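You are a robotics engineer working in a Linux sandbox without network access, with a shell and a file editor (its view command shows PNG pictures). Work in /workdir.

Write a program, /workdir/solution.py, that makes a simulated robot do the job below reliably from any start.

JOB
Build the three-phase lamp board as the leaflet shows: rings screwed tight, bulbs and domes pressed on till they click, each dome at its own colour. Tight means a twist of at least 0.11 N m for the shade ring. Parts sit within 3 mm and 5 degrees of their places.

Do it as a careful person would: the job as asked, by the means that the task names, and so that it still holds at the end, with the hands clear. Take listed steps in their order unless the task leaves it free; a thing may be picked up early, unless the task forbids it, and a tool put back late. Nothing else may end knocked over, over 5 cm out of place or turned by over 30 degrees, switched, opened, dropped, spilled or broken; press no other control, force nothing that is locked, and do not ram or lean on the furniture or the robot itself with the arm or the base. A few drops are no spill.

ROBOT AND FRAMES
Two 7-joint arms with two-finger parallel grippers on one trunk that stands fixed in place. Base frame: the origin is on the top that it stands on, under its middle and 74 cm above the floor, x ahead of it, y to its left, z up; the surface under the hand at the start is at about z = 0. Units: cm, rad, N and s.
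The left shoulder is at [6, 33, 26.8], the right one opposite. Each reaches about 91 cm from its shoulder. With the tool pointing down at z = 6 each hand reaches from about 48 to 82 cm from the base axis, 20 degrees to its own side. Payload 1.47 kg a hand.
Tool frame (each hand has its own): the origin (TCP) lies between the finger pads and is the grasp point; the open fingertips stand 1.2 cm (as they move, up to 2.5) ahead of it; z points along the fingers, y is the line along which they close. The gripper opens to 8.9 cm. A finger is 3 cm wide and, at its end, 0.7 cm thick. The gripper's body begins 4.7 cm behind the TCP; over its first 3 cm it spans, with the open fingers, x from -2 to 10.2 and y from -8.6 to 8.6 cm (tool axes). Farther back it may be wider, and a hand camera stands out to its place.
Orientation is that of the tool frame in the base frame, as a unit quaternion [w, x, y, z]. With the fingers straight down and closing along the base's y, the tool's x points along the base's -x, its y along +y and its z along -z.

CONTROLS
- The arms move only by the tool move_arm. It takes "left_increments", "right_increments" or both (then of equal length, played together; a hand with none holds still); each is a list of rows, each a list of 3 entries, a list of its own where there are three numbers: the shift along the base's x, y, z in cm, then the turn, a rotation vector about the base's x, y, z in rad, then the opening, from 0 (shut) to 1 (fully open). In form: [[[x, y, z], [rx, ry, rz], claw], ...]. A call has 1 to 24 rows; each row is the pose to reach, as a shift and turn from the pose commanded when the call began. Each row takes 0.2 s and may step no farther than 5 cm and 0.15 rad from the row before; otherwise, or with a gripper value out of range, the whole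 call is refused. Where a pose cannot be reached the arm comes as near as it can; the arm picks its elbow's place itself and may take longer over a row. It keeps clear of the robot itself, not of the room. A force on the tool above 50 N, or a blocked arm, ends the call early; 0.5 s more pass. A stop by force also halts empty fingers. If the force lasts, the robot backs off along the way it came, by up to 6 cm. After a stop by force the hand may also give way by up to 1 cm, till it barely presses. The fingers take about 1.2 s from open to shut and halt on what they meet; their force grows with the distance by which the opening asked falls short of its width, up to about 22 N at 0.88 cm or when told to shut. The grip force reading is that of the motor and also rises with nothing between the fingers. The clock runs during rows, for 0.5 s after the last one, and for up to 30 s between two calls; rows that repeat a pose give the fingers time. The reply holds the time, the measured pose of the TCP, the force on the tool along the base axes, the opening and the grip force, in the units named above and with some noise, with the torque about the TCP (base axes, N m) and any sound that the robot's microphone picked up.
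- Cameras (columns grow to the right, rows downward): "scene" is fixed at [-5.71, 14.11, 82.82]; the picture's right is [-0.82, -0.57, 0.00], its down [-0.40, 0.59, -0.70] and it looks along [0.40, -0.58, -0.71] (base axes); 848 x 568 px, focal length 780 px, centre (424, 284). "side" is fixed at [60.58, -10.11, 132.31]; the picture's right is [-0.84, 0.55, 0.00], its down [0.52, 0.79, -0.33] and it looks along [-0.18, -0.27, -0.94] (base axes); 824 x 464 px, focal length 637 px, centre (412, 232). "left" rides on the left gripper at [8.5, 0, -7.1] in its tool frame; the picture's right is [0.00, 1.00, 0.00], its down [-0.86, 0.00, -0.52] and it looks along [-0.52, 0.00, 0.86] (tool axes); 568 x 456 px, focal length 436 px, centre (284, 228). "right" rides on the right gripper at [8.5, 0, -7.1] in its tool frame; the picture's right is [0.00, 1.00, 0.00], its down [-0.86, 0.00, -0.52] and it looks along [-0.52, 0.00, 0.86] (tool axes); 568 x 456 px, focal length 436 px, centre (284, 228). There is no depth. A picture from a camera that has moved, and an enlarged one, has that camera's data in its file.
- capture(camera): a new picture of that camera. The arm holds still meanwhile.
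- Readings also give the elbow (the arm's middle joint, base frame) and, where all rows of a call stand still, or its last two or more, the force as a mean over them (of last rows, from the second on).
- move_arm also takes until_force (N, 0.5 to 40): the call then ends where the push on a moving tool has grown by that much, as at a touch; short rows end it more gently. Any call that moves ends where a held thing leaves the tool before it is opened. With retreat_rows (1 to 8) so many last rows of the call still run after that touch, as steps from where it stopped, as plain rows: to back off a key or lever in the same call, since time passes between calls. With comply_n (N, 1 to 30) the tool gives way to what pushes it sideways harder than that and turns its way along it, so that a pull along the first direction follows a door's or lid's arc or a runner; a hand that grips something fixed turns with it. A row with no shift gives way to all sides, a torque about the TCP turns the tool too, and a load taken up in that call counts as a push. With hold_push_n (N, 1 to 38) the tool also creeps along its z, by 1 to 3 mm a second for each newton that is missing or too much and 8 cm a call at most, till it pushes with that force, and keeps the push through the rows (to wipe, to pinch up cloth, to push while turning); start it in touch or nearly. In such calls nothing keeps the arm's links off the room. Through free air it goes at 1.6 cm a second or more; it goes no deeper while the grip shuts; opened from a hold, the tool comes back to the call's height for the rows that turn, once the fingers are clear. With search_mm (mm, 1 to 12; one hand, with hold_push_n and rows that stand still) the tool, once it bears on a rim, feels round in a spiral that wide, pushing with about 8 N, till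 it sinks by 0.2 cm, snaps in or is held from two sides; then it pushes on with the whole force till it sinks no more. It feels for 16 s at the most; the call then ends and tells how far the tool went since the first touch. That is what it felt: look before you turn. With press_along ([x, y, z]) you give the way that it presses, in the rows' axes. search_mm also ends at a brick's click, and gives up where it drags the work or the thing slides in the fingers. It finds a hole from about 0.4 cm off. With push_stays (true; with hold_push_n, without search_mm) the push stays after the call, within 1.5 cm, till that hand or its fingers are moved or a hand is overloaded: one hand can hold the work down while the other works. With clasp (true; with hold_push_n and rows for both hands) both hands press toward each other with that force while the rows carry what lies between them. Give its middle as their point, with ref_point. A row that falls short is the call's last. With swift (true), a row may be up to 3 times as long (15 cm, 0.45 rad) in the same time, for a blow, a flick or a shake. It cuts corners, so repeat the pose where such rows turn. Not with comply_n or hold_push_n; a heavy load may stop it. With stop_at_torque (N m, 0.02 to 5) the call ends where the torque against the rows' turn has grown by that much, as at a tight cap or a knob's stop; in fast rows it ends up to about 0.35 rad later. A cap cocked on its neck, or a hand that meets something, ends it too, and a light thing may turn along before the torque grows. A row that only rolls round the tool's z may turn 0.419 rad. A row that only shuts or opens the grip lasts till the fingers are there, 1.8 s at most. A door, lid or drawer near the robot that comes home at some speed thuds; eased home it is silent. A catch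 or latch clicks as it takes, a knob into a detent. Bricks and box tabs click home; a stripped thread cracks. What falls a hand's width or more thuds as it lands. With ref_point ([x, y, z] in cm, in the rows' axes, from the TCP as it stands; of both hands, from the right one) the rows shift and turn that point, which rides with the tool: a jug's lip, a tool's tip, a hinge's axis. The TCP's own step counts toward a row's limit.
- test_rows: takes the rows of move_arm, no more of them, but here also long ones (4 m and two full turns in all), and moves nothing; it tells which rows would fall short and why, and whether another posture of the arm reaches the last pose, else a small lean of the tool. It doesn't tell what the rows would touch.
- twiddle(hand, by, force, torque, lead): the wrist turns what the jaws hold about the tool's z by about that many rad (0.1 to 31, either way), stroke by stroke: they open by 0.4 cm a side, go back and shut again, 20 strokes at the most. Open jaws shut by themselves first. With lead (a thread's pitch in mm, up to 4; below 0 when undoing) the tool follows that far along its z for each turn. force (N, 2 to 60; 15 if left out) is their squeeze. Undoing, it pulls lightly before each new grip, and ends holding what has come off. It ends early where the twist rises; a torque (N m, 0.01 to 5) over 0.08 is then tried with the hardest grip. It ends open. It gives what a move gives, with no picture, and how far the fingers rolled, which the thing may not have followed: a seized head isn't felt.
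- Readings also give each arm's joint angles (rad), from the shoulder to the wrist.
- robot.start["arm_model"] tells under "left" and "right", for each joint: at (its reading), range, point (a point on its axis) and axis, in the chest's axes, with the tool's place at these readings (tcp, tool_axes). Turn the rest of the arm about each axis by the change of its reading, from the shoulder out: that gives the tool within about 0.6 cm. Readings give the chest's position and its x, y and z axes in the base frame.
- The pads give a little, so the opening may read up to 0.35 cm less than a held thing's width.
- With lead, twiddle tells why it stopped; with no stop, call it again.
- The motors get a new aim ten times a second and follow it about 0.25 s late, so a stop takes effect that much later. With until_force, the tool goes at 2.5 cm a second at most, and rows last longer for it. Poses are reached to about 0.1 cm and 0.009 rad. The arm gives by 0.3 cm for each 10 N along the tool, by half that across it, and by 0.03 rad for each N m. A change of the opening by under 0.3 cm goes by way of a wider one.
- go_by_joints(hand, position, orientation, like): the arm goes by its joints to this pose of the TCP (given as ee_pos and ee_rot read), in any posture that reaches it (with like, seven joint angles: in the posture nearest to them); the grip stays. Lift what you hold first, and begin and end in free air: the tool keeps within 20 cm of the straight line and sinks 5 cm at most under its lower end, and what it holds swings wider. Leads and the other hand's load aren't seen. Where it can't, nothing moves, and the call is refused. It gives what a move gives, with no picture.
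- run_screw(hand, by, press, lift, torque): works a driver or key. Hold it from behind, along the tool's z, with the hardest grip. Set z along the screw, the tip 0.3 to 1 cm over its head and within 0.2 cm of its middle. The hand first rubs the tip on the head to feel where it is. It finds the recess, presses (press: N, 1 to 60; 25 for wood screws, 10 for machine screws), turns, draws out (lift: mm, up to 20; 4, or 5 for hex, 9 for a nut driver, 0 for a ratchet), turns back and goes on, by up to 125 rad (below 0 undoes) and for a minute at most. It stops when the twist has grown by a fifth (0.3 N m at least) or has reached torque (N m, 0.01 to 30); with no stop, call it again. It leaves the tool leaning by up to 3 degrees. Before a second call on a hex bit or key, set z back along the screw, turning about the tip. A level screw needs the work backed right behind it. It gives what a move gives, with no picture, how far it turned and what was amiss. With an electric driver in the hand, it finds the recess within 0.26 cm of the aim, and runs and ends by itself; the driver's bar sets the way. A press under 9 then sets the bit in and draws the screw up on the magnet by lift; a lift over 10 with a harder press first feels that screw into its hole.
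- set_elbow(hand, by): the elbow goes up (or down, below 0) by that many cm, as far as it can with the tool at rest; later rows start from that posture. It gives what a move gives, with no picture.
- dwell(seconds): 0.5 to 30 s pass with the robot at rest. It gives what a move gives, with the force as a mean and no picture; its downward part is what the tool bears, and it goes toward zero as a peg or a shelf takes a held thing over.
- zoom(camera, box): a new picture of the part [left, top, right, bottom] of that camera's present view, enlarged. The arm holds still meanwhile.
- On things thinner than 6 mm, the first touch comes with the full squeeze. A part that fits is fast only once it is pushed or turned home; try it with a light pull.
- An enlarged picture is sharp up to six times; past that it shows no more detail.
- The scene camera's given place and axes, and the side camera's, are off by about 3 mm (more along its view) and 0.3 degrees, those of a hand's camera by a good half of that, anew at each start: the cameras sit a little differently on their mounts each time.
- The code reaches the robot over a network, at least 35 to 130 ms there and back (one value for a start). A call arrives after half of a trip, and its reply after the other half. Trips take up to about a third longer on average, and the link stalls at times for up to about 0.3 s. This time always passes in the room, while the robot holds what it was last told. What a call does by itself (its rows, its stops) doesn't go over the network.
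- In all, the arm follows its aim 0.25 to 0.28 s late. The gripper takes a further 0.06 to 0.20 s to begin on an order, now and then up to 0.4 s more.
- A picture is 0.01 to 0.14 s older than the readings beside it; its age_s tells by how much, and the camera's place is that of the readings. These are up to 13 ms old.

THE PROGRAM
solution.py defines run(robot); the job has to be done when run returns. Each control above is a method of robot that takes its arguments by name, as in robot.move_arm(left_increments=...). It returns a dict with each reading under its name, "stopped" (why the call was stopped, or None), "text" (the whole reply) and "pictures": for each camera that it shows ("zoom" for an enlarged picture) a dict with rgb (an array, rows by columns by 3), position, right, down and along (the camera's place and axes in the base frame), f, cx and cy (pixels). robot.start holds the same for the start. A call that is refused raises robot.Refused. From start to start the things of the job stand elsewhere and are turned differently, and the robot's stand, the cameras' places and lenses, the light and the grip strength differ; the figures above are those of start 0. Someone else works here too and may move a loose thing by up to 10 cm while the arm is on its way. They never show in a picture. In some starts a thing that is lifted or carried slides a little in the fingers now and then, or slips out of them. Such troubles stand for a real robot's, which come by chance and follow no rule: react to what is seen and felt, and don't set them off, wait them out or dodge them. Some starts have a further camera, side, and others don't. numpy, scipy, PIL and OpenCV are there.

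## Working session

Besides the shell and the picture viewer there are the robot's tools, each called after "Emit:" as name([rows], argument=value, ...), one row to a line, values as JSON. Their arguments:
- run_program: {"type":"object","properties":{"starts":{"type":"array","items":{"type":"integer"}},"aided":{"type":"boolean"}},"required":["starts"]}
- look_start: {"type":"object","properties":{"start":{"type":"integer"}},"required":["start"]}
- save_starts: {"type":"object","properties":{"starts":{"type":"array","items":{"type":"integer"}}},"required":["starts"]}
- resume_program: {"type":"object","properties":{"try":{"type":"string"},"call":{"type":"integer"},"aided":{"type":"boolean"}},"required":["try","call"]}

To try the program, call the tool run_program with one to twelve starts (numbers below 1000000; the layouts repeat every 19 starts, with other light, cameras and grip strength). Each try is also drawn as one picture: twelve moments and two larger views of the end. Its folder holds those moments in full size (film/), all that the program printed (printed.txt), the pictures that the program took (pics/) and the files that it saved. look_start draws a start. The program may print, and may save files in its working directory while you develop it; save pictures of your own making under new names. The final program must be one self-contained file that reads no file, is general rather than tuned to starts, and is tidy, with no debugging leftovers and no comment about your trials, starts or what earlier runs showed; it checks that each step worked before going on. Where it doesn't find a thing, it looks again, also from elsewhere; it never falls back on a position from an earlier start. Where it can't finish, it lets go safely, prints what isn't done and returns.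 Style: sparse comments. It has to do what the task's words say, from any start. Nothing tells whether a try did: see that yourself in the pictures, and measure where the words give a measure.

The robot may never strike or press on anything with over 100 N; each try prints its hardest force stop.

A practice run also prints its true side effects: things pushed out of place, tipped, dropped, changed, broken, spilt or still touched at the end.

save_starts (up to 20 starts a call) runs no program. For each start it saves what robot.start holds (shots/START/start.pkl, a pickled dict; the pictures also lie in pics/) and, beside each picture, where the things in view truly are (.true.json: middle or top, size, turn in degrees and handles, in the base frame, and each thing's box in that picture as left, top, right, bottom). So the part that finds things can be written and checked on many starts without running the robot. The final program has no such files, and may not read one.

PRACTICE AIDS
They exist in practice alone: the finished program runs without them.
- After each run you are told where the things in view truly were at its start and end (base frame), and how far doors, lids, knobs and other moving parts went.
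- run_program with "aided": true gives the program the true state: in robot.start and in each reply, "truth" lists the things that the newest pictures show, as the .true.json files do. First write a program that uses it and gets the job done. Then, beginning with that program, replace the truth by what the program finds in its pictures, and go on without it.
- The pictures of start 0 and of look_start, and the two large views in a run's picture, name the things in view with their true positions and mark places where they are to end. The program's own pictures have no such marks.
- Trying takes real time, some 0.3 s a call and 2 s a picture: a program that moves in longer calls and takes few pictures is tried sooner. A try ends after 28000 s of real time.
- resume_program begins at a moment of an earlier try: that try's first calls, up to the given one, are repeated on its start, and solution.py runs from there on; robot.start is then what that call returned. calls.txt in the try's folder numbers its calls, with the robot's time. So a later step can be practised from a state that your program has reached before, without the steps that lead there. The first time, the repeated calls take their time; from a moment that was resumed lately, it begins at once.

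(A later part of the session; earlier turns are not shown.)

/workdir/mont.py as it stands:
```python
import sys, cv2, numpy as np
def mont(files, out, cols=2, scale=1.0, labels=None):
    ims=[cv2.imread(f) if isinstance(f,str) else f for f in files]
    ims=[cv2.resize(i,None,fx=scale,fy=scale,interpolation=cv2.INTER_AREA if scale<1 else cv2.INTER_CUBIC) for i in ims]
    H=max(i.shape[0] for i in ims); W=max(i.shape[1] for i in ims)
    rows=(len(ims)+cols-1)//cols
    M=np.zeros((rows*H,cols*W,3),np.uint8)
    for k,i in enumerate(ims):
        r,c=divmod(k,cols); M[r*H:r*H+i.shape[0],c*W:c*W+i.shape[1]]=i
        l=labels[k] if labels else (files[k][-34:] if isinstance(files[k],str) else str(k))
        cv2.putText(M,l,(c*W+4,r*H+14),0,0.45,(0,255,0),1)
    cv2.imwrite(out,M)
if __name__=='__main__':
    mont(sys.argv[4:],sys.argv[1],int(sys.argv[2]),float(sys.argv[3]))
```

```bash
cd /workdir; cat > lib0.py <<'E'
import numpy as np, cv2, json, time, pickle
from scipy.spatial.transform import Rotation as Rot

DOWN = np.diag([-1.0, 1.0, -1.0])

def rz(a):
    return Rot.from_rotvec([0, 0, a]).as_matrix()

def down(yaw=0.0, pitch=0.0, roll=0.0):
    return rz(yaw) @ DOWN @ Rot.from_rotvec([0, pitch, 0]).as_matrix() @ Rot.from_rotvec([roll, 0, 0]).as_matrix()

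def quat(R):
    q = Rot.from_matrix(R).as_quat()
    return [float(q[3]), float(q[0]), float(q[1]), float(q[2])]

class Bot:
    def __init__(s, robot):
        s.r = robot; s.state = dict(robot.start); s.grip = {}
        for h in ('left', 'right'):
            s.grip[h] = 1.0 if s.width(h) > 8.5 else 0.0
        s.log = []
    def note(s, r):
        s.state.update({k: v for k, v in r.items() if k != 'pictures'})
        s.last = r
        return r
    def pos(s, h): return np.array(s.state[h + '_ee_pos'], float)
    def rot(s, h):
        w, x, y, z = s.state[h + '_ee_rot']
        return Rot.from_quat([x, y, z, w]).as_matrix()
    def width(s, h): return s.state[h + '_gripper_width']
    def force(s, h): return np.array(s.state[h + '_wrist_force'])
    def q(s, h): return np.array(s.state[h + '_joint angles'])
    def rows(s, h, p, R, step=4.0, turn=0.13, grip=None):
        d = np.array(p, float) - s.pos(h)
        w = Rot.from_matrix(R @ s.rot(h).T).as_rotvec()
        n = max(1, int(np.ceil(max(np.linalg.norm(d) / step, np.linalg.norm(w) / turn))))
        g = s.grip[h] if grip is None else grip
        return [[(d * k / n).tolist(), (w * k / n).tolist(), float(g)] for k in range(1, n + 1)]
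    def move(s, h, p, R=None, step=4.0, grip=None, hold=0, **kw):
        R = s.rot(h) if R is None else R
        if grip is not None: s.grip[h] = grip
        for _ in range(8):
            rows = s.rows(h, p, R, step)
            rows += [rows[-1]] * hold
            r = s.note(s.r.move_arm(**{h + '_increments': rows[:24]}, **kw))
            if len(rows) <= 24 or r['stopped']: break
        if r['stopped']: print('   stopped:', r['stopped'])
        return r
    def fine(s, h, p, R, n=3, tol=0.02):
        for _ in range(n):
            e = np.linalg.norm(s.pos(h) - p); a = Rot.from_matrix(R @ s.rot(h).T).magnitude()
            if e < tol and a < 0.002: break
            s.move(h, p, R)
    def setgrip(s, h, g):
        s.grip[h] = g
        return s.note(s.r.move_arm(**{h + '_increments': [[[0, 0, 0], [0, 0, 0], float(g)]]}))
    def brief(s, h, tag=''):
        R = s.rot(h); e = Rot.from_matrix(R @ DOWN).as_rotvec()
        print(f"{tag} t={s.state['time']} p={s.pos(h)} e={np.round(e,3)} F={s.force(h)} M={s.state[h+'_moment']} w={s.width(h)} g={s.state[h+'_grip_force']}")
        known = ('stopped', 'text', 'time', 'truth', 'pictures', 'chest')
        x = {k: v for k, v in s.last.items() if not k.startswith(known) and not k.startswith(('left_', 'right_')) and 'joints allow' not in k}
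        if x: print('      ', x)
    def shot(s, cam, tag='', box=None):
        r = s.r.capture(camera=cam) if box is None else s.r.zoom(camera=cam, box=[float(b) for b in box])
        p = list(r['pictures'].values())[0]
        if 'truth' in r: s.state['truth'] = r['truth']
        if tag:
            rec = dict(p); rec['truth'] = r.get('truth')
            for h in ('left', 'right'): rec[h] = (s.pos(h), s.rot(h), s.width(h))
            pickle.dump(rec, open(tag + '.pkl', 'wb'))
            cv2.imwrite(tag + '.png', p['rgb'][:, :, ::-1])
        return p
    def truth(s, name):
        return [t for t in s.state['truth'] if t['name'] == name]

def project(pic, P):
    d = np.asarray(P, float) - pic['position']
    z = d @ pic['along']
    return np.stack([pic['cx'] + pic['f'] * (d @ pic['right']) / z, pic['cy'] + pic['f'] * (d @ pic['down']) / z], -1)

def box_at(pic, P, half):
    u, v = project(pic, P)
    H, W = pic['rgb'].shape[:2]
    return [max(0, u - half * W / H), max(0, v - half), min(W, u + half * W / H), min(H, v + half)]

CAM = np.array([8.5, 0, -7.1]); ALONG = np.array([-0.517, 0, 0.856])
def view_pose(P, R, dist):
    return np.array(P, float) - R @ (CAM + dist * ALONG)
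E
cat > exp.py <<'E'
def run(robot):
    b = Bot(robot); h = 'right'
    T = {}
    for t in robot.start['truth']: T.setdefault(t['name'], []).append(t)
    bd = np.array(T['lamp board'][0]['centre']); bd[2] = 5
    t0 = time.time()
    b.move('left', [30, 35, 30], down(0))
    k = 0
    for yaw, pitch, dist in [(0, 0.54, 28), (0, 0, 28), (0, 0.54, 20), (0.8, 0.3, 26), (1.57, 0.2, 28), (-0.7, 0.3, 26)]:
        R = down(yaw, pitch)
        p = view_pose(bd, R, dist)
        b.move(h, p, R); b.brief(h, f'want {np.round(p,2)}')
        print('  err', np.round(b.pos(h) - p, 2), np.round(Rot.from_matrix(b.rot(h) @ R.T).as_rotvec(), 4), b.q(h))
        for i in range(3):
            b.move(h, p, R)
            print('  err', np.round(b.pos(h) - p, 2), np.round(Rot.from_matrix(b.rot(h) @ R.T).as_rotvec(), 4))
        b.shot(h, f'board{k}'); k += 1
    for name, z in [('front plate', 1.6), ('guard bow', 8), ('push-in bulb', 2.5), ('shade ring', 0.6), ('red lamp dome', 3)]:
        c = np.array(T[name][-1]['centre']); c[2] = z
        for j, (yaw, pitch, dist) in enumerate([(0, 0.54, 30), (0.5, 0.1, 28)]):
            R = down(yaw, pitch)
            p = view_pose(c, R, dist)
            b.move(h, p, R); b.brief(h, name)
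            pic = b.shot(h, f'{name[-4:].strip()}{j}')
            if name not in ('front plate', 'guard bow'):
                b.shot(h, f'{name[-4:].strip()}{j}z', box_at(pic, c, 60))
    print(time.time() - t0)
E
cat lib0.py exp.py > solution.py
```

```text
(no output)
```

Emit:
run_program(starts=[3], aided=true)

```text
start 3: the program ran to its end; ended at 51 s after 57 calls; force stops 0; side effects: none; picture: runs/004_start3/film.png
truly, at the start (base frame, cm): lamp board middle [35.1, -22.0, 3.5], turned -94.0 degrees; front plate middle [19.7, -18.5, 1.4], turned -87.0 degrees; guard bow middle [34.2, -40.5, 6.6], turned -10.0 degrees; shade ring middle [12.5, -7.6, 0.6], turned -9.0 degrees; push-in bulb middle [50.7, -12.7, 2.3], turned -117.0 degrees; red lamp dome middle [40.2, 8.6, 2.9], turned 128.0 degrees; shade ring middle [28.1, -1.8, 0.6], turned 53.0 degrees; push-in bulb middle [50.5, -18.1, 2.3], turned -95.0 degrees; yellow lamp dome middle [55.0, 8.1, 2.9], turned -153.0 degrees; shade ring middle [46.1, 1.2, 0.6], turned -117.0 degrees; push-in bulb middle [43.2, -22.2, 2.3], turned 180.0 degrees; blue lamp dome middle [22.3, 5.1, 2.9], turned -99.0 degrees; guard stand middle [34.2, -40.5, 1.8], turned -10.0 degrees; lamp board leaflet middle [63.4, -19.5, 13.3], turned -90.0 degrees; bulb block middle [45.6, -17.3, 0.7], turned -85.0 degrees; fan regulator middle [45.0, 24.3, 2.0], turned -90.0 degrees
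truly, at the end (base frame, cm): lamp board middle [35.1, -22.0, 3.5], turned -94.0 degrees; front plate middle [19.7, -18.5, 1.4], turned -87.0 degrees; guard bow middle [34.2, -40.5, 6.6], turned -10.0 degrees; shade ring middle [12.5, -7.6, 0.6], turned -9.0 degrees; push-in bulb middle [50.7, -12.7, 2.3], turned -117.0 degrees; red lamp dome middle [40.2, 8.6, 2.9], turned 128.0 degrees; shade ring middle [28.1, -1.8, 0.6], turned 53.0 degrees; push-in bulb middle [50.5, -18.1, 2.3], turned -95.0 degrees; yellow lamp dome middle [55.0, 8.1, 2.9], turned -153.0 degrees; shade ring middle [46.1, 1.2, 0.6], turned -117.0 degrees; push-in bulb middle [43.2, -22.2, 2.3], turned 180.0 degrees; blue lamp dome middle [22.3, 5.1, 2.9], turned -99.0 degrees; fuse holder middle [35.5, 17.0, 0.9], turned -87.0 degrees; neon indicator middle [26.0, 17.0, 1.1], turned -94.0 degrees; clip-in socket middle [35.5, 24.3, 0.8], turned -93.0 degrees; fan regulator middle [45.0, 24.3, 2.0], turned -90.0 degrees
26]
want [ 35.1  -24.51  22.72] t=21.5 p=[ 35.05 -24.58  22.68] e=[-0.147  0.16   1.56 ] F=[ 0.2 -0.1 -0.1] M=[0.04, -0.04, 0.0] w=8.87 g=0.1
  err [-0.05 -0.07 -0.04] [ 0.0046  0.0079 -0.0057] [-0.545 -0.771  0.794  2.506  0.342  1.278  1.55 ]
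  err [-0.03  0.12 -0.06] [ 0.0002 -0.0013  0.0023]
  err [ 0.05 -0.04  0.05] [ 0.0004 -0.0014  0.0009]
  err [ 0.04 -0.02 -0.08] [ 0.0004 -0.0014  0.0009]
want [ 34.91 -21.84  20.94] t=28.3 p=[ 34.89 -21.85  21.03] e=[ 0.104  0.283 -0.698] F=[ 0.  -0.1  0.5] M=[-0.01, 0.0, -0.01] w=8.87 g=0.0
  err [-0.02 -0.01  0.09] [-0.0026 -0.0041 -0.0037] [-1.477 -1.438  1.016  2.327  1.052  2.159  3.061]
  err [-0.03 -0.03  0.06] [ 0.0025  0.0091 -0.0018]
  err [-0.01  0.1  -0.02] [ 0.001  -0.0009 -0.0026]
  err [-0.05 -0.02  0.  ] [ 0.0019 -0.0019  0.0062]
front plate t=33.4 p=[ 23.18 -18.77  21.12] e=[-0.004  0.538 -0.006] F=[ 0.3  0.5 -0.3] M=[0.02, -0.01, 0.04] w=8.87 g=0.1
front plate t=34.3 p=[ 23.23 -18.77  21.12] e=[-0.002  0.538 -0.008] F=[ 0.5 -0.3  0. ] M=[-0.02, 0.0, -0.03] w=8.87 g=0.1
       {'right hand out of reach, approached as far as the arm can': "row 1 (row 1: the arm would meet the robot's body; short by 1.3 cm and 0.105 rad)"}
guard bow t=36.4 p=[ 37.76 -40.23  27.58] e=[0.004 0.545 0.006] F=[ 0.1 -0.1  0.1] M=[0.02, 0.03, -0.02] w=8.87 g=0.1
guard bow t=38.3 p=[ 30.54 -42.56  25.37] e=[-0.024  0.093  0.497] F=[ 0.1  0.3 -0.4] M=[-0.02, -0.02, 0.01] w=8.87 g=0.0
push-in bulb t=40.5 p=[ 46.71 -22.38  21.89] e=[-0.008  0.543  0.002] F=[ 0.8 -0.6 -0.6] M=[0.02, 0.02, -0.04] w=8.87 g=0.1
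push-in bulb t=42.5 p=[ 39.41 -24.27  20.02] e=[-0.018  0.095  0.506] F=[ 0.8 -0.8  0.6] M=[0.0, -0.01, 0.01] w=8.87 g=0.0
shade ring t=44.8 p=[48.34 -1.48 20.19] e=[-0.01   0.495  0.051] F=[0.4 0.5 0.4] M=[0.01, 0.01, -0.03] w=8.87 g=0.0
       {'right hand out of reach, approached as far as the arm can': 'row 7 (row 7: joint 7 at its end (1 is at the shoulder); short by 3.0 cm and 0.07 rad)'}
shade ring t=46.6 p=[42.7  -0.85 17.87] e=[-0.014  0.097  0.497] F=[-0.2 -1.1  0.5] M=[0.0, 0.01, 0.01] w=8.87 g=0.1
red lamp dome t=48.5 p=[43.08  5.29 20.98] e=[-0.01   0.389  0.185] F=[-0.3  0.2  0.2] M=[-0.01, -0.03, 0.04] w=8.87 g=0.0
       {'right hand out of reach, approached as far as the arm can': 'row 5 (row 5: joint 7 at its end (1 is at the shoulder); short by 1.8 cm and 0.122 rad)'}
red lamp dome t=50.4 p=[36.63  6.41 20.4 ] e=[-0.026  0.099  0.499] F=[ 0.   0.3 -0.6] M=[-0.02, 0.01, 0.0] w=8.87 g=0.0
31.57396149635315
```

```bash
cd /workdir; head -42 runs/004_start3/printed.txt | cut -c1-200; cd runs/004_start3; python3 ../../mont.py ../../v/a.png 3 1 board?.png late0.png bow0.png bow1.png;  python3 ../../mont.py ../../v/b.png 3 1 bulb?z.png ring?z.png dome?z.png
```

```text
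want [ 38.65 -22.    22.54] t=4.2 p=[ 38.74 -21.99  22.49] e=[-0.002  0.54   0.002] F=[ 0.1 -0.1  0.1] M=[-0.02, 0.01, 0.02] w=8.87 g=0.0
  err [ 0.09  0.01 -0.05] [-0.0014  0.0004  0.0025] [-1.497 -0.386  1.58   1.988  0.372  1.723  3.06 ]
  err [ 0.   -0.04 -0.01] [-0.0005  0.0004 -0.0019]
  err [-0.09 -0.01 -0.06] [ 0.0009  0.0004 -0.0044]
  err [ 0.04 -0.05  0.07] [-0.0009  0.0004  0.0044]
want [ 29.12 -22.    21.87] t=8.3 p=[ 29.22 -22.03  21.97] e=[ 0.004 -0.008  0.004] F=[-0.9  0.2 -0.9] M=[0.01, -0.04, 0.02] w=8.87 g=0.0
  err [ 0.1  -0.03  0.1 ] [ 0.004 -0.008  0.004] [-0.677 -1.223  0.794  2.641  0.74   1.583  2.812]
  err [0.03 0.01 0.  ] [-0.004  0.006 -0.006]
  err [-0.08  0.03 -0.01] [0.006 0.002 0.004]
  err [-0.09  0.05 -0.02] [-0.006 -0.004  0.004]
want [ 38.67 -22.    14.54] t=12.7 p=[ 38.82 -21.94  14.62] e=[-0.002  0.543 -0.004] F=[-0.1 -0.4  0.2] M=[-0.03, 0.03, 0.02] w=8.87 g=0.0
  err [0.15 0.06 0.08] [-0.003   0.0029 -0.0033] [-1.609 -0.714  1.646  2.08   0.625  1.662  2.836]
  err [-0.11 -0.02 -0.07] [-0.003   0.0004 -0.0033]
  err [-0.01 -0.07  0.05] [ 0.0052 -0.0015 -0.0035]
  err [ 0.03  0.04 -0.06] [-0.0028  0.0004  0.0049]
want [ 34.93 -22.17  20.94] t=17.2 p=[ 34.77 -22.16  21.01] e=[-0.122  0.285  0.796] F=[-0.2 -0.5 -0.4] M=[0.03, 0.02, -0.03] w=8.87 g=0.0
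  err [-0.16  0.01  0.07] [-0.0016  0.0003  0.0025] [-0.855 -0.756  1.084  2.346  0.438  1.47   2.25 ]
  err [0.15 0.08 0.03] [ 0.0035 -0.0022 -0.0004]
  err [-0.02 -0.08 -0.12] [-0.0023  0.0022  0.0024]
  err [0.03 0.03 0.1 ] [-0.0042  0.0014  0.0026]
want [ 35.1  -24.51  22.72] t=21.5 p=[ 35.05 -24.58  22.68] e=[-0.147  0.16   1.56 ] F=[ 0.2 -0.1 -0.1] M=[0.04, -0.04, 0.0] w=8.87 g=0.1
  err [-0.05 -0.07 -0.04] [ 0.0046  0.0079 -0.0057] [-0.545 -0.771  0.794  2.506  0.342  1.278  1.55 ]
  err [-0.03  0.12 -0.06] [ 0.0002 -0.0013  0.0023]
  err [ 0.05 -0.04  0.05] [ 0.0004 -0.0014  0.0009]
  err [ 0.04 -0.02 -0.08] [ 0.0004 -0.0014  0.0009]
want [ 34.91 -21.84  20.94] t=28.3 p=[ 34.89 -21.85  21.03] e=[ 0.104  0.283 -0.698] F=[ 0.  -0.1  0.5] M=[-0.01, 0.0, -0.01] w=8.87 g=0.0
  err [-0.02 -0.01  0.09] [-0.0026 -0.0041 -0.0037] [-1.477 -1.438  1.016  2.327  1.052  2.159  3.061]
  err [-0.03 -0.03  0.06] [ 0.0025  0.0091 -0.0018]
  err [-0.01  0.1  -0.02] [ 0.001  -0.0009 -0.0026]
  err [-0.05 -0.02  0.  ] [ 0.0019 -0.0019  0.0062]
front plate t=33.4 p=[ 23.18 -18.77  21.12] e=[-0.004  0.538 -0.006] F=[ 0.3  0.5 -0.3] M=[0.02, -0.01, 0.04] w=8.87 g=0.1
front plate t=34.3 p=[ 23.23 -18.77  21.12] e=[-0.002  0.538 -0.008] F=[ 0.5 -0.3  0. ] M=[-0.02, 0.0, -0.03] w=8.87 g=0.1
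       {'right hand out of reach, approached as far as the arm can': "row 1 (row 1: the arm would meet the robot's body; short by 1.3 cm and 0.105 rad)"}
guard bow t=36.4 p=[ 37.76 -40.23  27.58] e=[0.004 0.545 0.006] F=[ 0.1 -0.1  0.1] M=[0.02, 0.03, -0.02] w=8.87 g=0.1
guard bow t=38.3 p=[ 30.54 -42.56  25.37] e=[-0.024  0.093  0.497] F=[ 0.1  0.3 -0.4] M=[-0.02, -0.02, 0.01] w=8.87 g=0.0
push-in bulb t=40.5 p=[ 46.71 -22.38  21.89] e=[-0.008  0.543  0.002] F=[ 0.8 -0.6 -0.6] M=[0.02, 0.02, -0.04] w=8.87 g=0.1
push-in bulb t=42.5 p=[ 39.41 -24.27  20.02] e=[-0.018  0.095  0.506] F=[ 0.8 -0.8  0.6] M=[0.0, -0.01, 0.01] w=8.87 g=0.0
shade ring t=44.8 p=[48.34 -1.48 20.19] e=[-0.01   0.495  0.051] F=[0.4 0.5 0.4] M=[0.01, 0.01, -0.03] w=8.87 g=0.0
       {'right hand out of reach, approached as far as the arm can': 'row 7 (row 7: joint 7 at its end (1 is at the shoulder); short by 3.0 cm and 0.07 rad)'}
shade ring t=46.6 p=[42.7  -0.85 17.87] e=[-0.014  0.097  0.497] F=[-0.2 -1.1  0.5] M=[0.0, 0.01, 0.01] w=8.87 g=0.1
red lamp dome t=48.5 p=[43.08  5.29 20.98] e=[-0.01   0.389  0.185] F=[-0.3  0.2  0.2] M=[-0.01, -0.03, 0.04] w=8.87 g=0.0
       {'right hand out of reach, approached as far as the arm can': 'row 5 (row 5: joint 7 at its end (1 is at the shoulder); short by 1.8 cm and 0.122 rad)'}
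```

View /workdir/v/a.png

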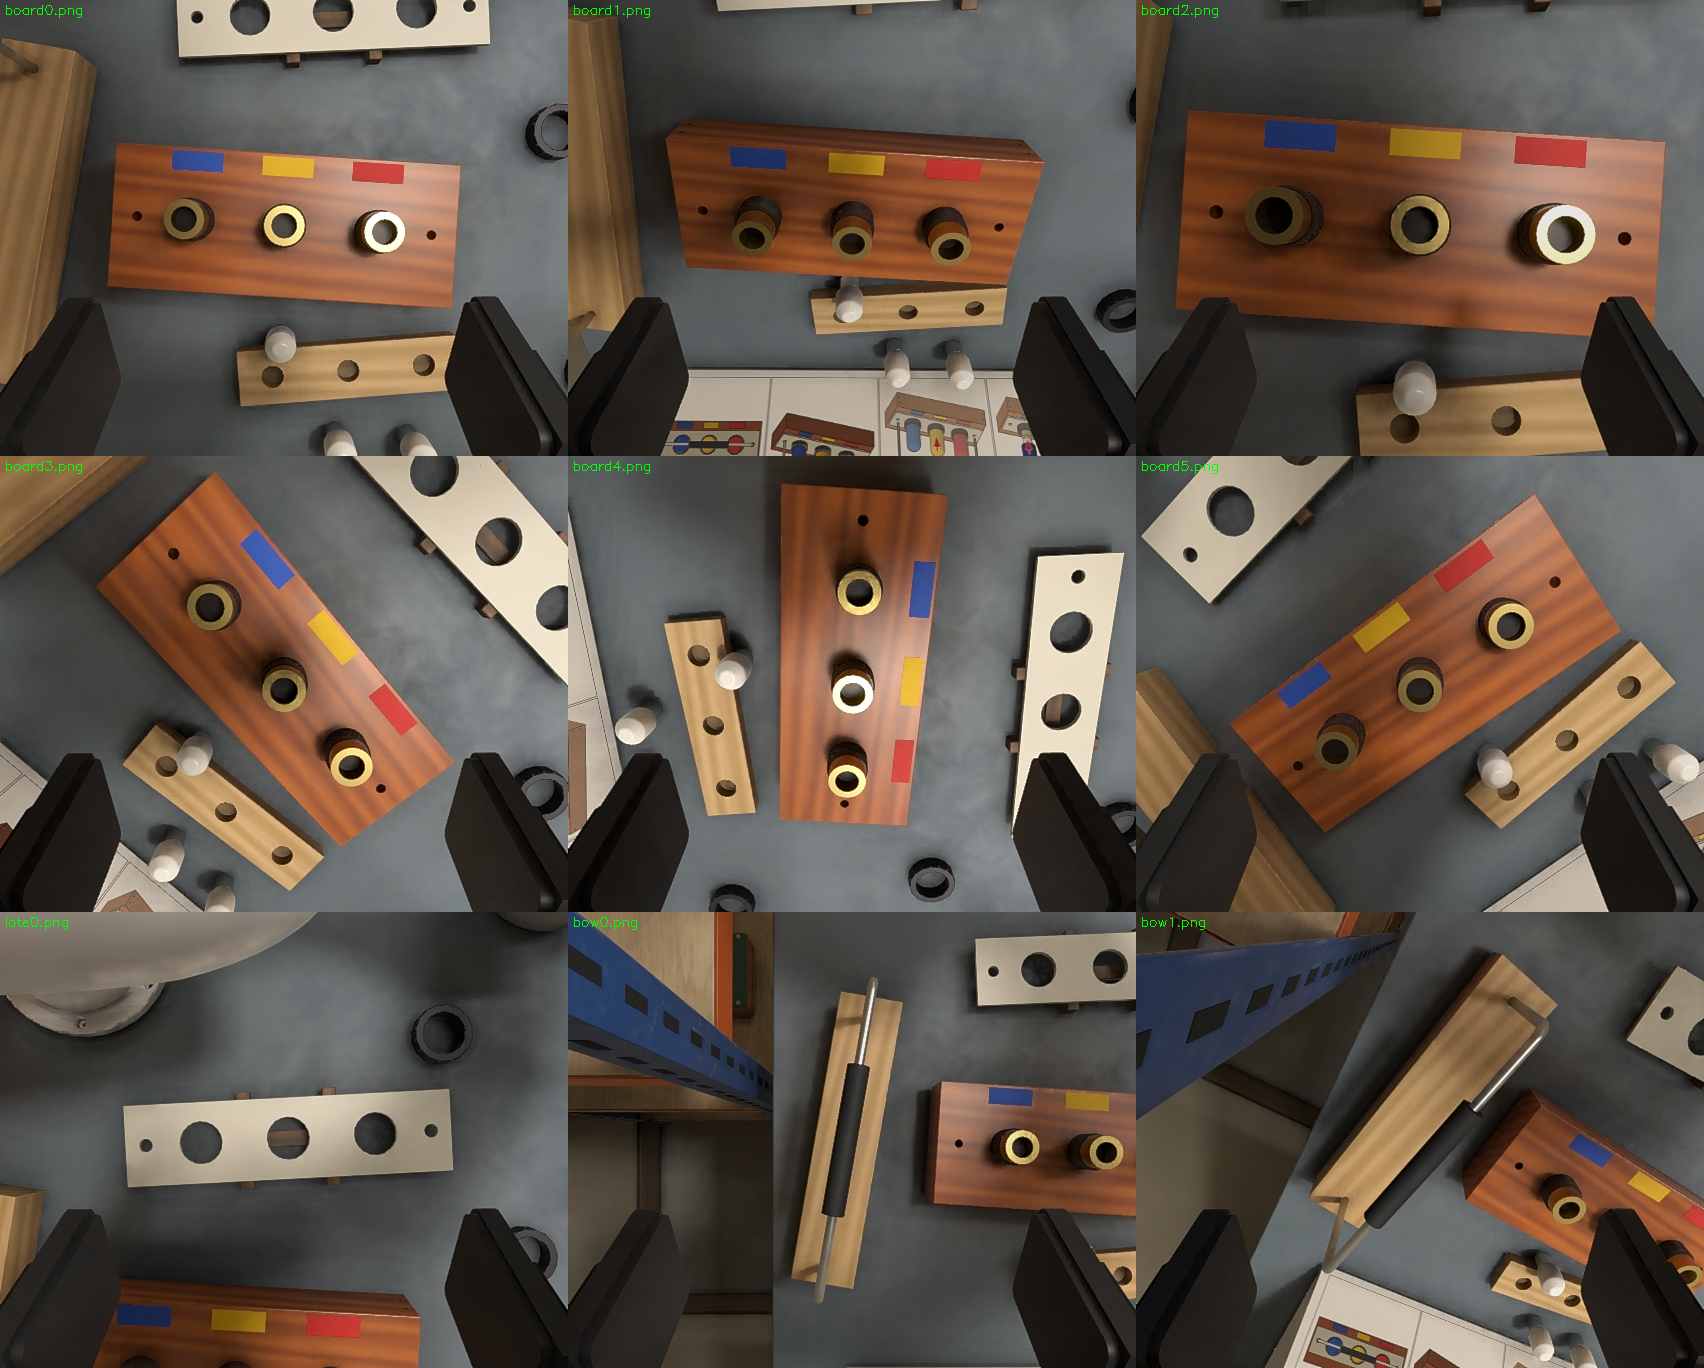

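View /workdir/v/b.png

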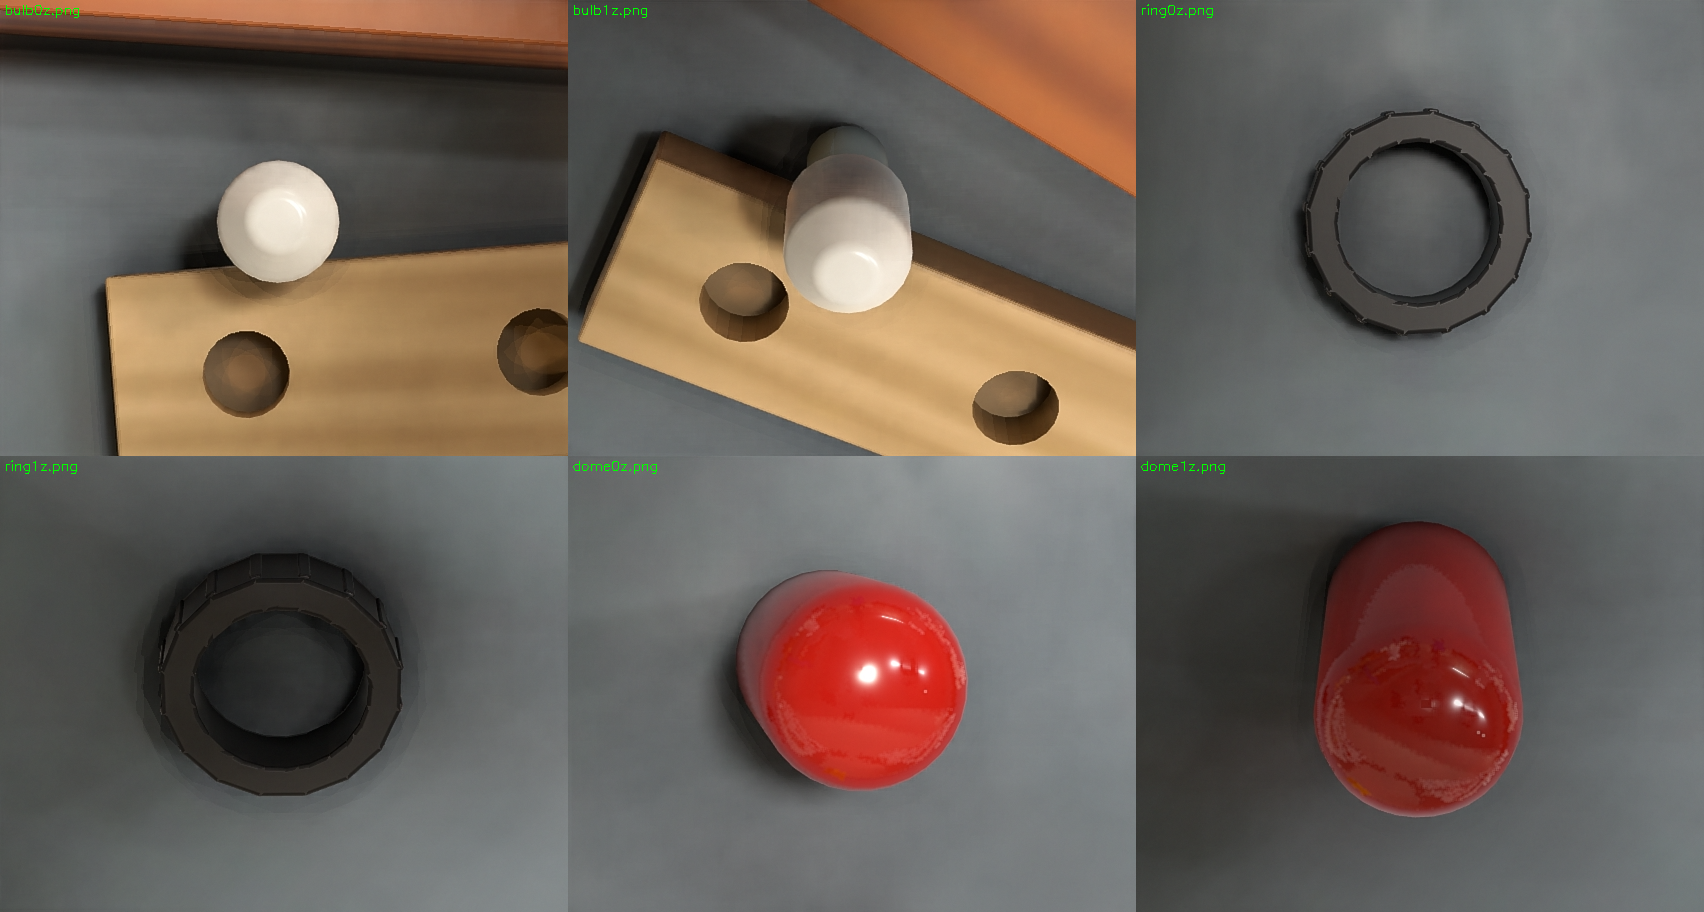

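View /workdir/runs/003_start16/pics/000_side.png

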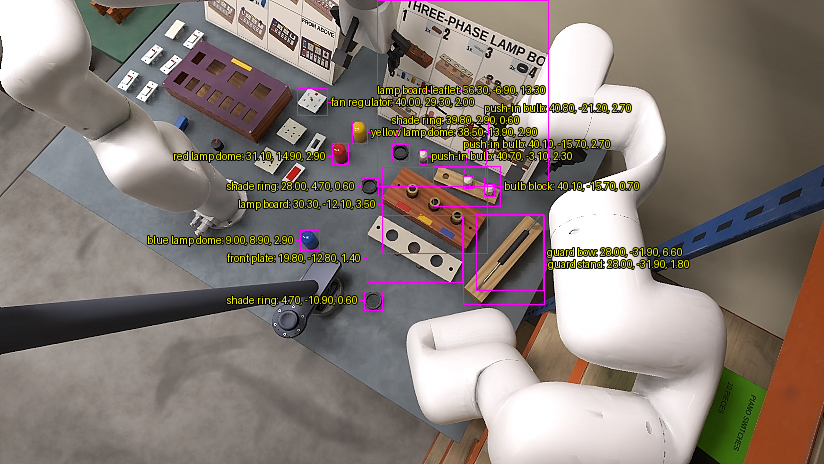

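View /workdir/runs/004_start3/film.png

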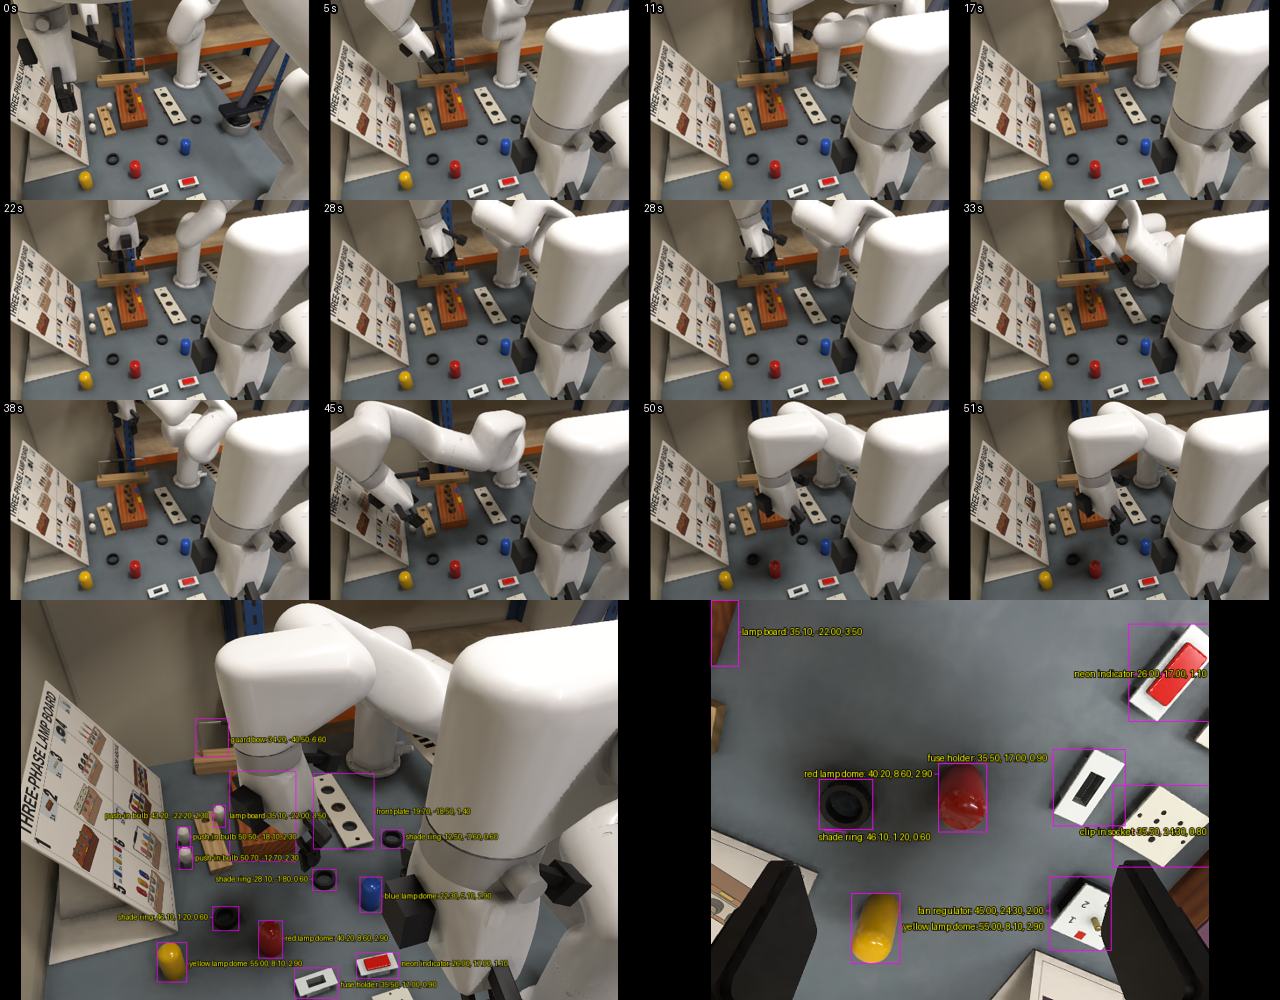

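```bash
cd /workdir; python3 mont.py v/a.png 2 1 shots/{1,2,5,6,9,13,14,17}/pics/000_side.png; python3 - <<'E'
import json,glob,pickle
for s in range(19):
    T={}
    for f in glob.glob(f'shots/{s}/pics/*.true.json'):
        for t in json.load(open(f))['things']:
            T[t['name']]=t
    st=pickle.load(open(f'shots/{s}/start.pkl','rb'))
    print(s,[(k[:4],T[k]['centre'][:2]) for k in ('fuse holder','fan regulator') if k in T], st['right_joint angles'], st['right_elbow'], st['left_joint angles'], st['pictures']['scene']['position'], st['pictures']['scene']['f'],st['pictures']['right']['f'])
E
```

```text
0 [('fuse', [35.5, -13.0]), ('fan ', [45.0, -5.7])] [-1.007, -0.546, 0.368, 2.122, 0.188, 1.536, 2.445] [1.72, -22.76, 54.32] [0.764, 0.059, 0.082, 1.813, -0.005, 1.269, -2.293] [-5.71 14.11 82.82] 780.3 435.8
1 [('fuse', [30.5, 22.0]), ('fan ', [40.0, 29.3])] [0.684, -0.541, -0.342, 2.136, -0.175, 1.522, -2.747] [-1.14, -41.37, 54.41] [0.876, -0.159, -0.367, 2.039, -0.059, 1.253, -2.609] [35.87 56.55 67.57] 697.3 435.8
2 [('fuse', [35.5, 17.0])] [0.873, -0.77, -0.494, 2.227, -0.337, 1.618, -2.655] [-3.07, -47.59, 51.02] [0.532, 0.199, 0.206, 1.688, -0.042, 1.258, -2.395] [-17.2   25.93  83.93] 716.8 435.8
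3 [('fan ', [45.0, 24.3])] [-0.99, -0.454, 0.768, 2.208, 0.323, 1.286, 2.773] [3.94, -23.11, 54.76] [0.173, 0.183, 0.347, 1.449, -0.063, 1.52, -2.623] [46.99 53.29 67.6 ] 706.3 435.8
4 [('fuse', [35.5, 7.0]), ('fan ', [45.0, 14.3])] [-1.002, -0.438, 0.339, 2.054, 0.141, 1.504, 2.44] [3.22, -25.51, 55.42] [0.335, 0.387, 0.391, 1.466, -0.148, 1.318, -2.405] [-8.28 25.95 78.94] 686.7 435.8
5 [('fuse', [35.5, 22.0])] [0.941, -0.428, -0.518, 2.232, -0.215, 1.293, -2.62] [3.44, -41.02, 55.31] [0.464, -0.028, 0.096, 1.97, 0.003, 1.197, -2.581] [41.05 56.89 70.16] 687.9 435.8
6 [('fuse', [30.5, 22.0]), ('fan ', [40.0, 29.3])] [0.742, -0.524, -0.393, 2.257, -0.197, 1.379, -2.707] [-0.22, -41.34, 54.72] [0.695, -0.199, -0.23, 2.135, -0.049, 1.201, -2.656] [-19.05  27.02  84.09] 631.3 435.8
7 [('fuse', [35.5, 17.0]), ('fan ', [45.0, 24.3])] [-1.072, -0.511, 0.644, 2.1, 0.3, 1.47, 2.618] [3.83, -21.93, 54.58] [0.567, -0.115, 0.159, 1.883, 0.019, 1.374, -2.421] [60.68 38.07 72.96] 780.3 435.8
8 [('fuse', [35.5, 17.0])] [0.887, -0.737, -0.513, 2.265, -0.335, 1.546, -2.641] [-2.38, -47.22, 51.5] [0.567, -0.112, 0.161, 1.962, 0.019, 1.29, -2.419] [-6.92 23.29 84.77] 687.0 435.8
9 [('fuse', [35.5, 12.0]), ('fan ', [45.0, 19.3])] [0.887, -0.735, -0.515, 2.274, -0.337, 1.536, -2.641] [-1.92, -47.18, 51.31] [0.567, -0.154, 0.134, 1.939, 0.021, 1.354, -2.447] [-23.36  35.74 108.15] 780.3 435.8
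10 [('fuse', [35.5, 17.0]), ('fan ', [45.0, 24.3])] [0.869, -0.787, -0.508, 2.283, -0.351, 1.578, -2.649] [-3.25, -47.87, 50.92] [0.567, -0.173, 0.122, 2.0, 0.021, 1.312, -2.459] [-14.09  27.94  76.94] 767.7 435.8
11 [('fuse', [30.5, 17.0]), ('fan ', [40.0, 24.3])] [0.935, -0.679, -0.524, 2.19, -0.319, 1.562, -2.625] [-0.56, -46.6, 52.59] [0.49, 0.01, 0.096, 1.953, -0.002, 1.176, -2.555] [-25.43  33.5   69.9 ] 758.2 435.8
12 [('fuse', [35.5, 17.0]), ('fan ', [45.0, 24.3])] [1.07, -0.684, -0.426, 2.206, -0.265, 1.574, -2.41] [0.93, -46.63, 52.33] [0.77, -0.145, -0.272, 2.098, -0.042, 1.183, -2.625] [-12.73  29.51  81.31] 780.3 435.8
13 [('fuse', [30.5, 22.0]), ('fan ', [40.0, 29.3])] [0.761, -0.487, -0.393, 2.229, -0.183, 1.37, -2.697] [0.53, -41.02, 55.12] [0.468, -0.113, 0.031, 2.073, 0.003, 1.182, -2.644] [19.06 57.36 66.96] 780.3 435.8
14 [('fuse', [30.5, 22.0])] [0.89, -0.471, -0.483, 2.225, -0.218, 1.346, -2.641] [2.16, -41.68, 55.14] [0.829, -0.25, -0.154, 1.946, -0.038, 1.443, -2.456] [-19.18  29.98  76.71] 757.0 435.8
15 [('fuse', [35.5, 7.0])] [-1.009, -0.487, 0.358, 2.178, 0.166, 1.426, 2.428] [2.69, -24.04, 55.13] [0.798, 0.134, 0.105, 1.63, -0.014, 1.377, -2.238] [-21.91  27.65  76.48] 780.3 435.8
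16 [('fan ', [40.0, 29.3])] [0.724, -0.522, -0.391, 2.314, -0.197, 1.321, -2.71] [-0.32, -41.62, 54.59] [0.469, -0.11, 0.033, 2.059, 0.003, 1.192, -2.641] [22.15 61.86 63.98] 780.3 435.8
17 [('fuse', [35.5, 17.0])] [-0.979, -0.478, 0.756, 2.213, 0.333, 1.306, 2.768] [3.12, -22.43, 54.58] [0.567, -0.152, 0.134, 1.988, 0.021, 1.306, -2.447] [60.38 26.73 81.16] 707.0 435.8
18 [('fuse', [35.5, 17.0])] [1.08, -0.574, -0.887, 2.255, -0.452, 1.304, -2.733] [3.5, -46.48, 53.24] [0.499, -0.056, 0.045, 1.962, 0.003, 1.236, -2.597] [38.18 55.07 61.7 ] 780.3 435.8
```

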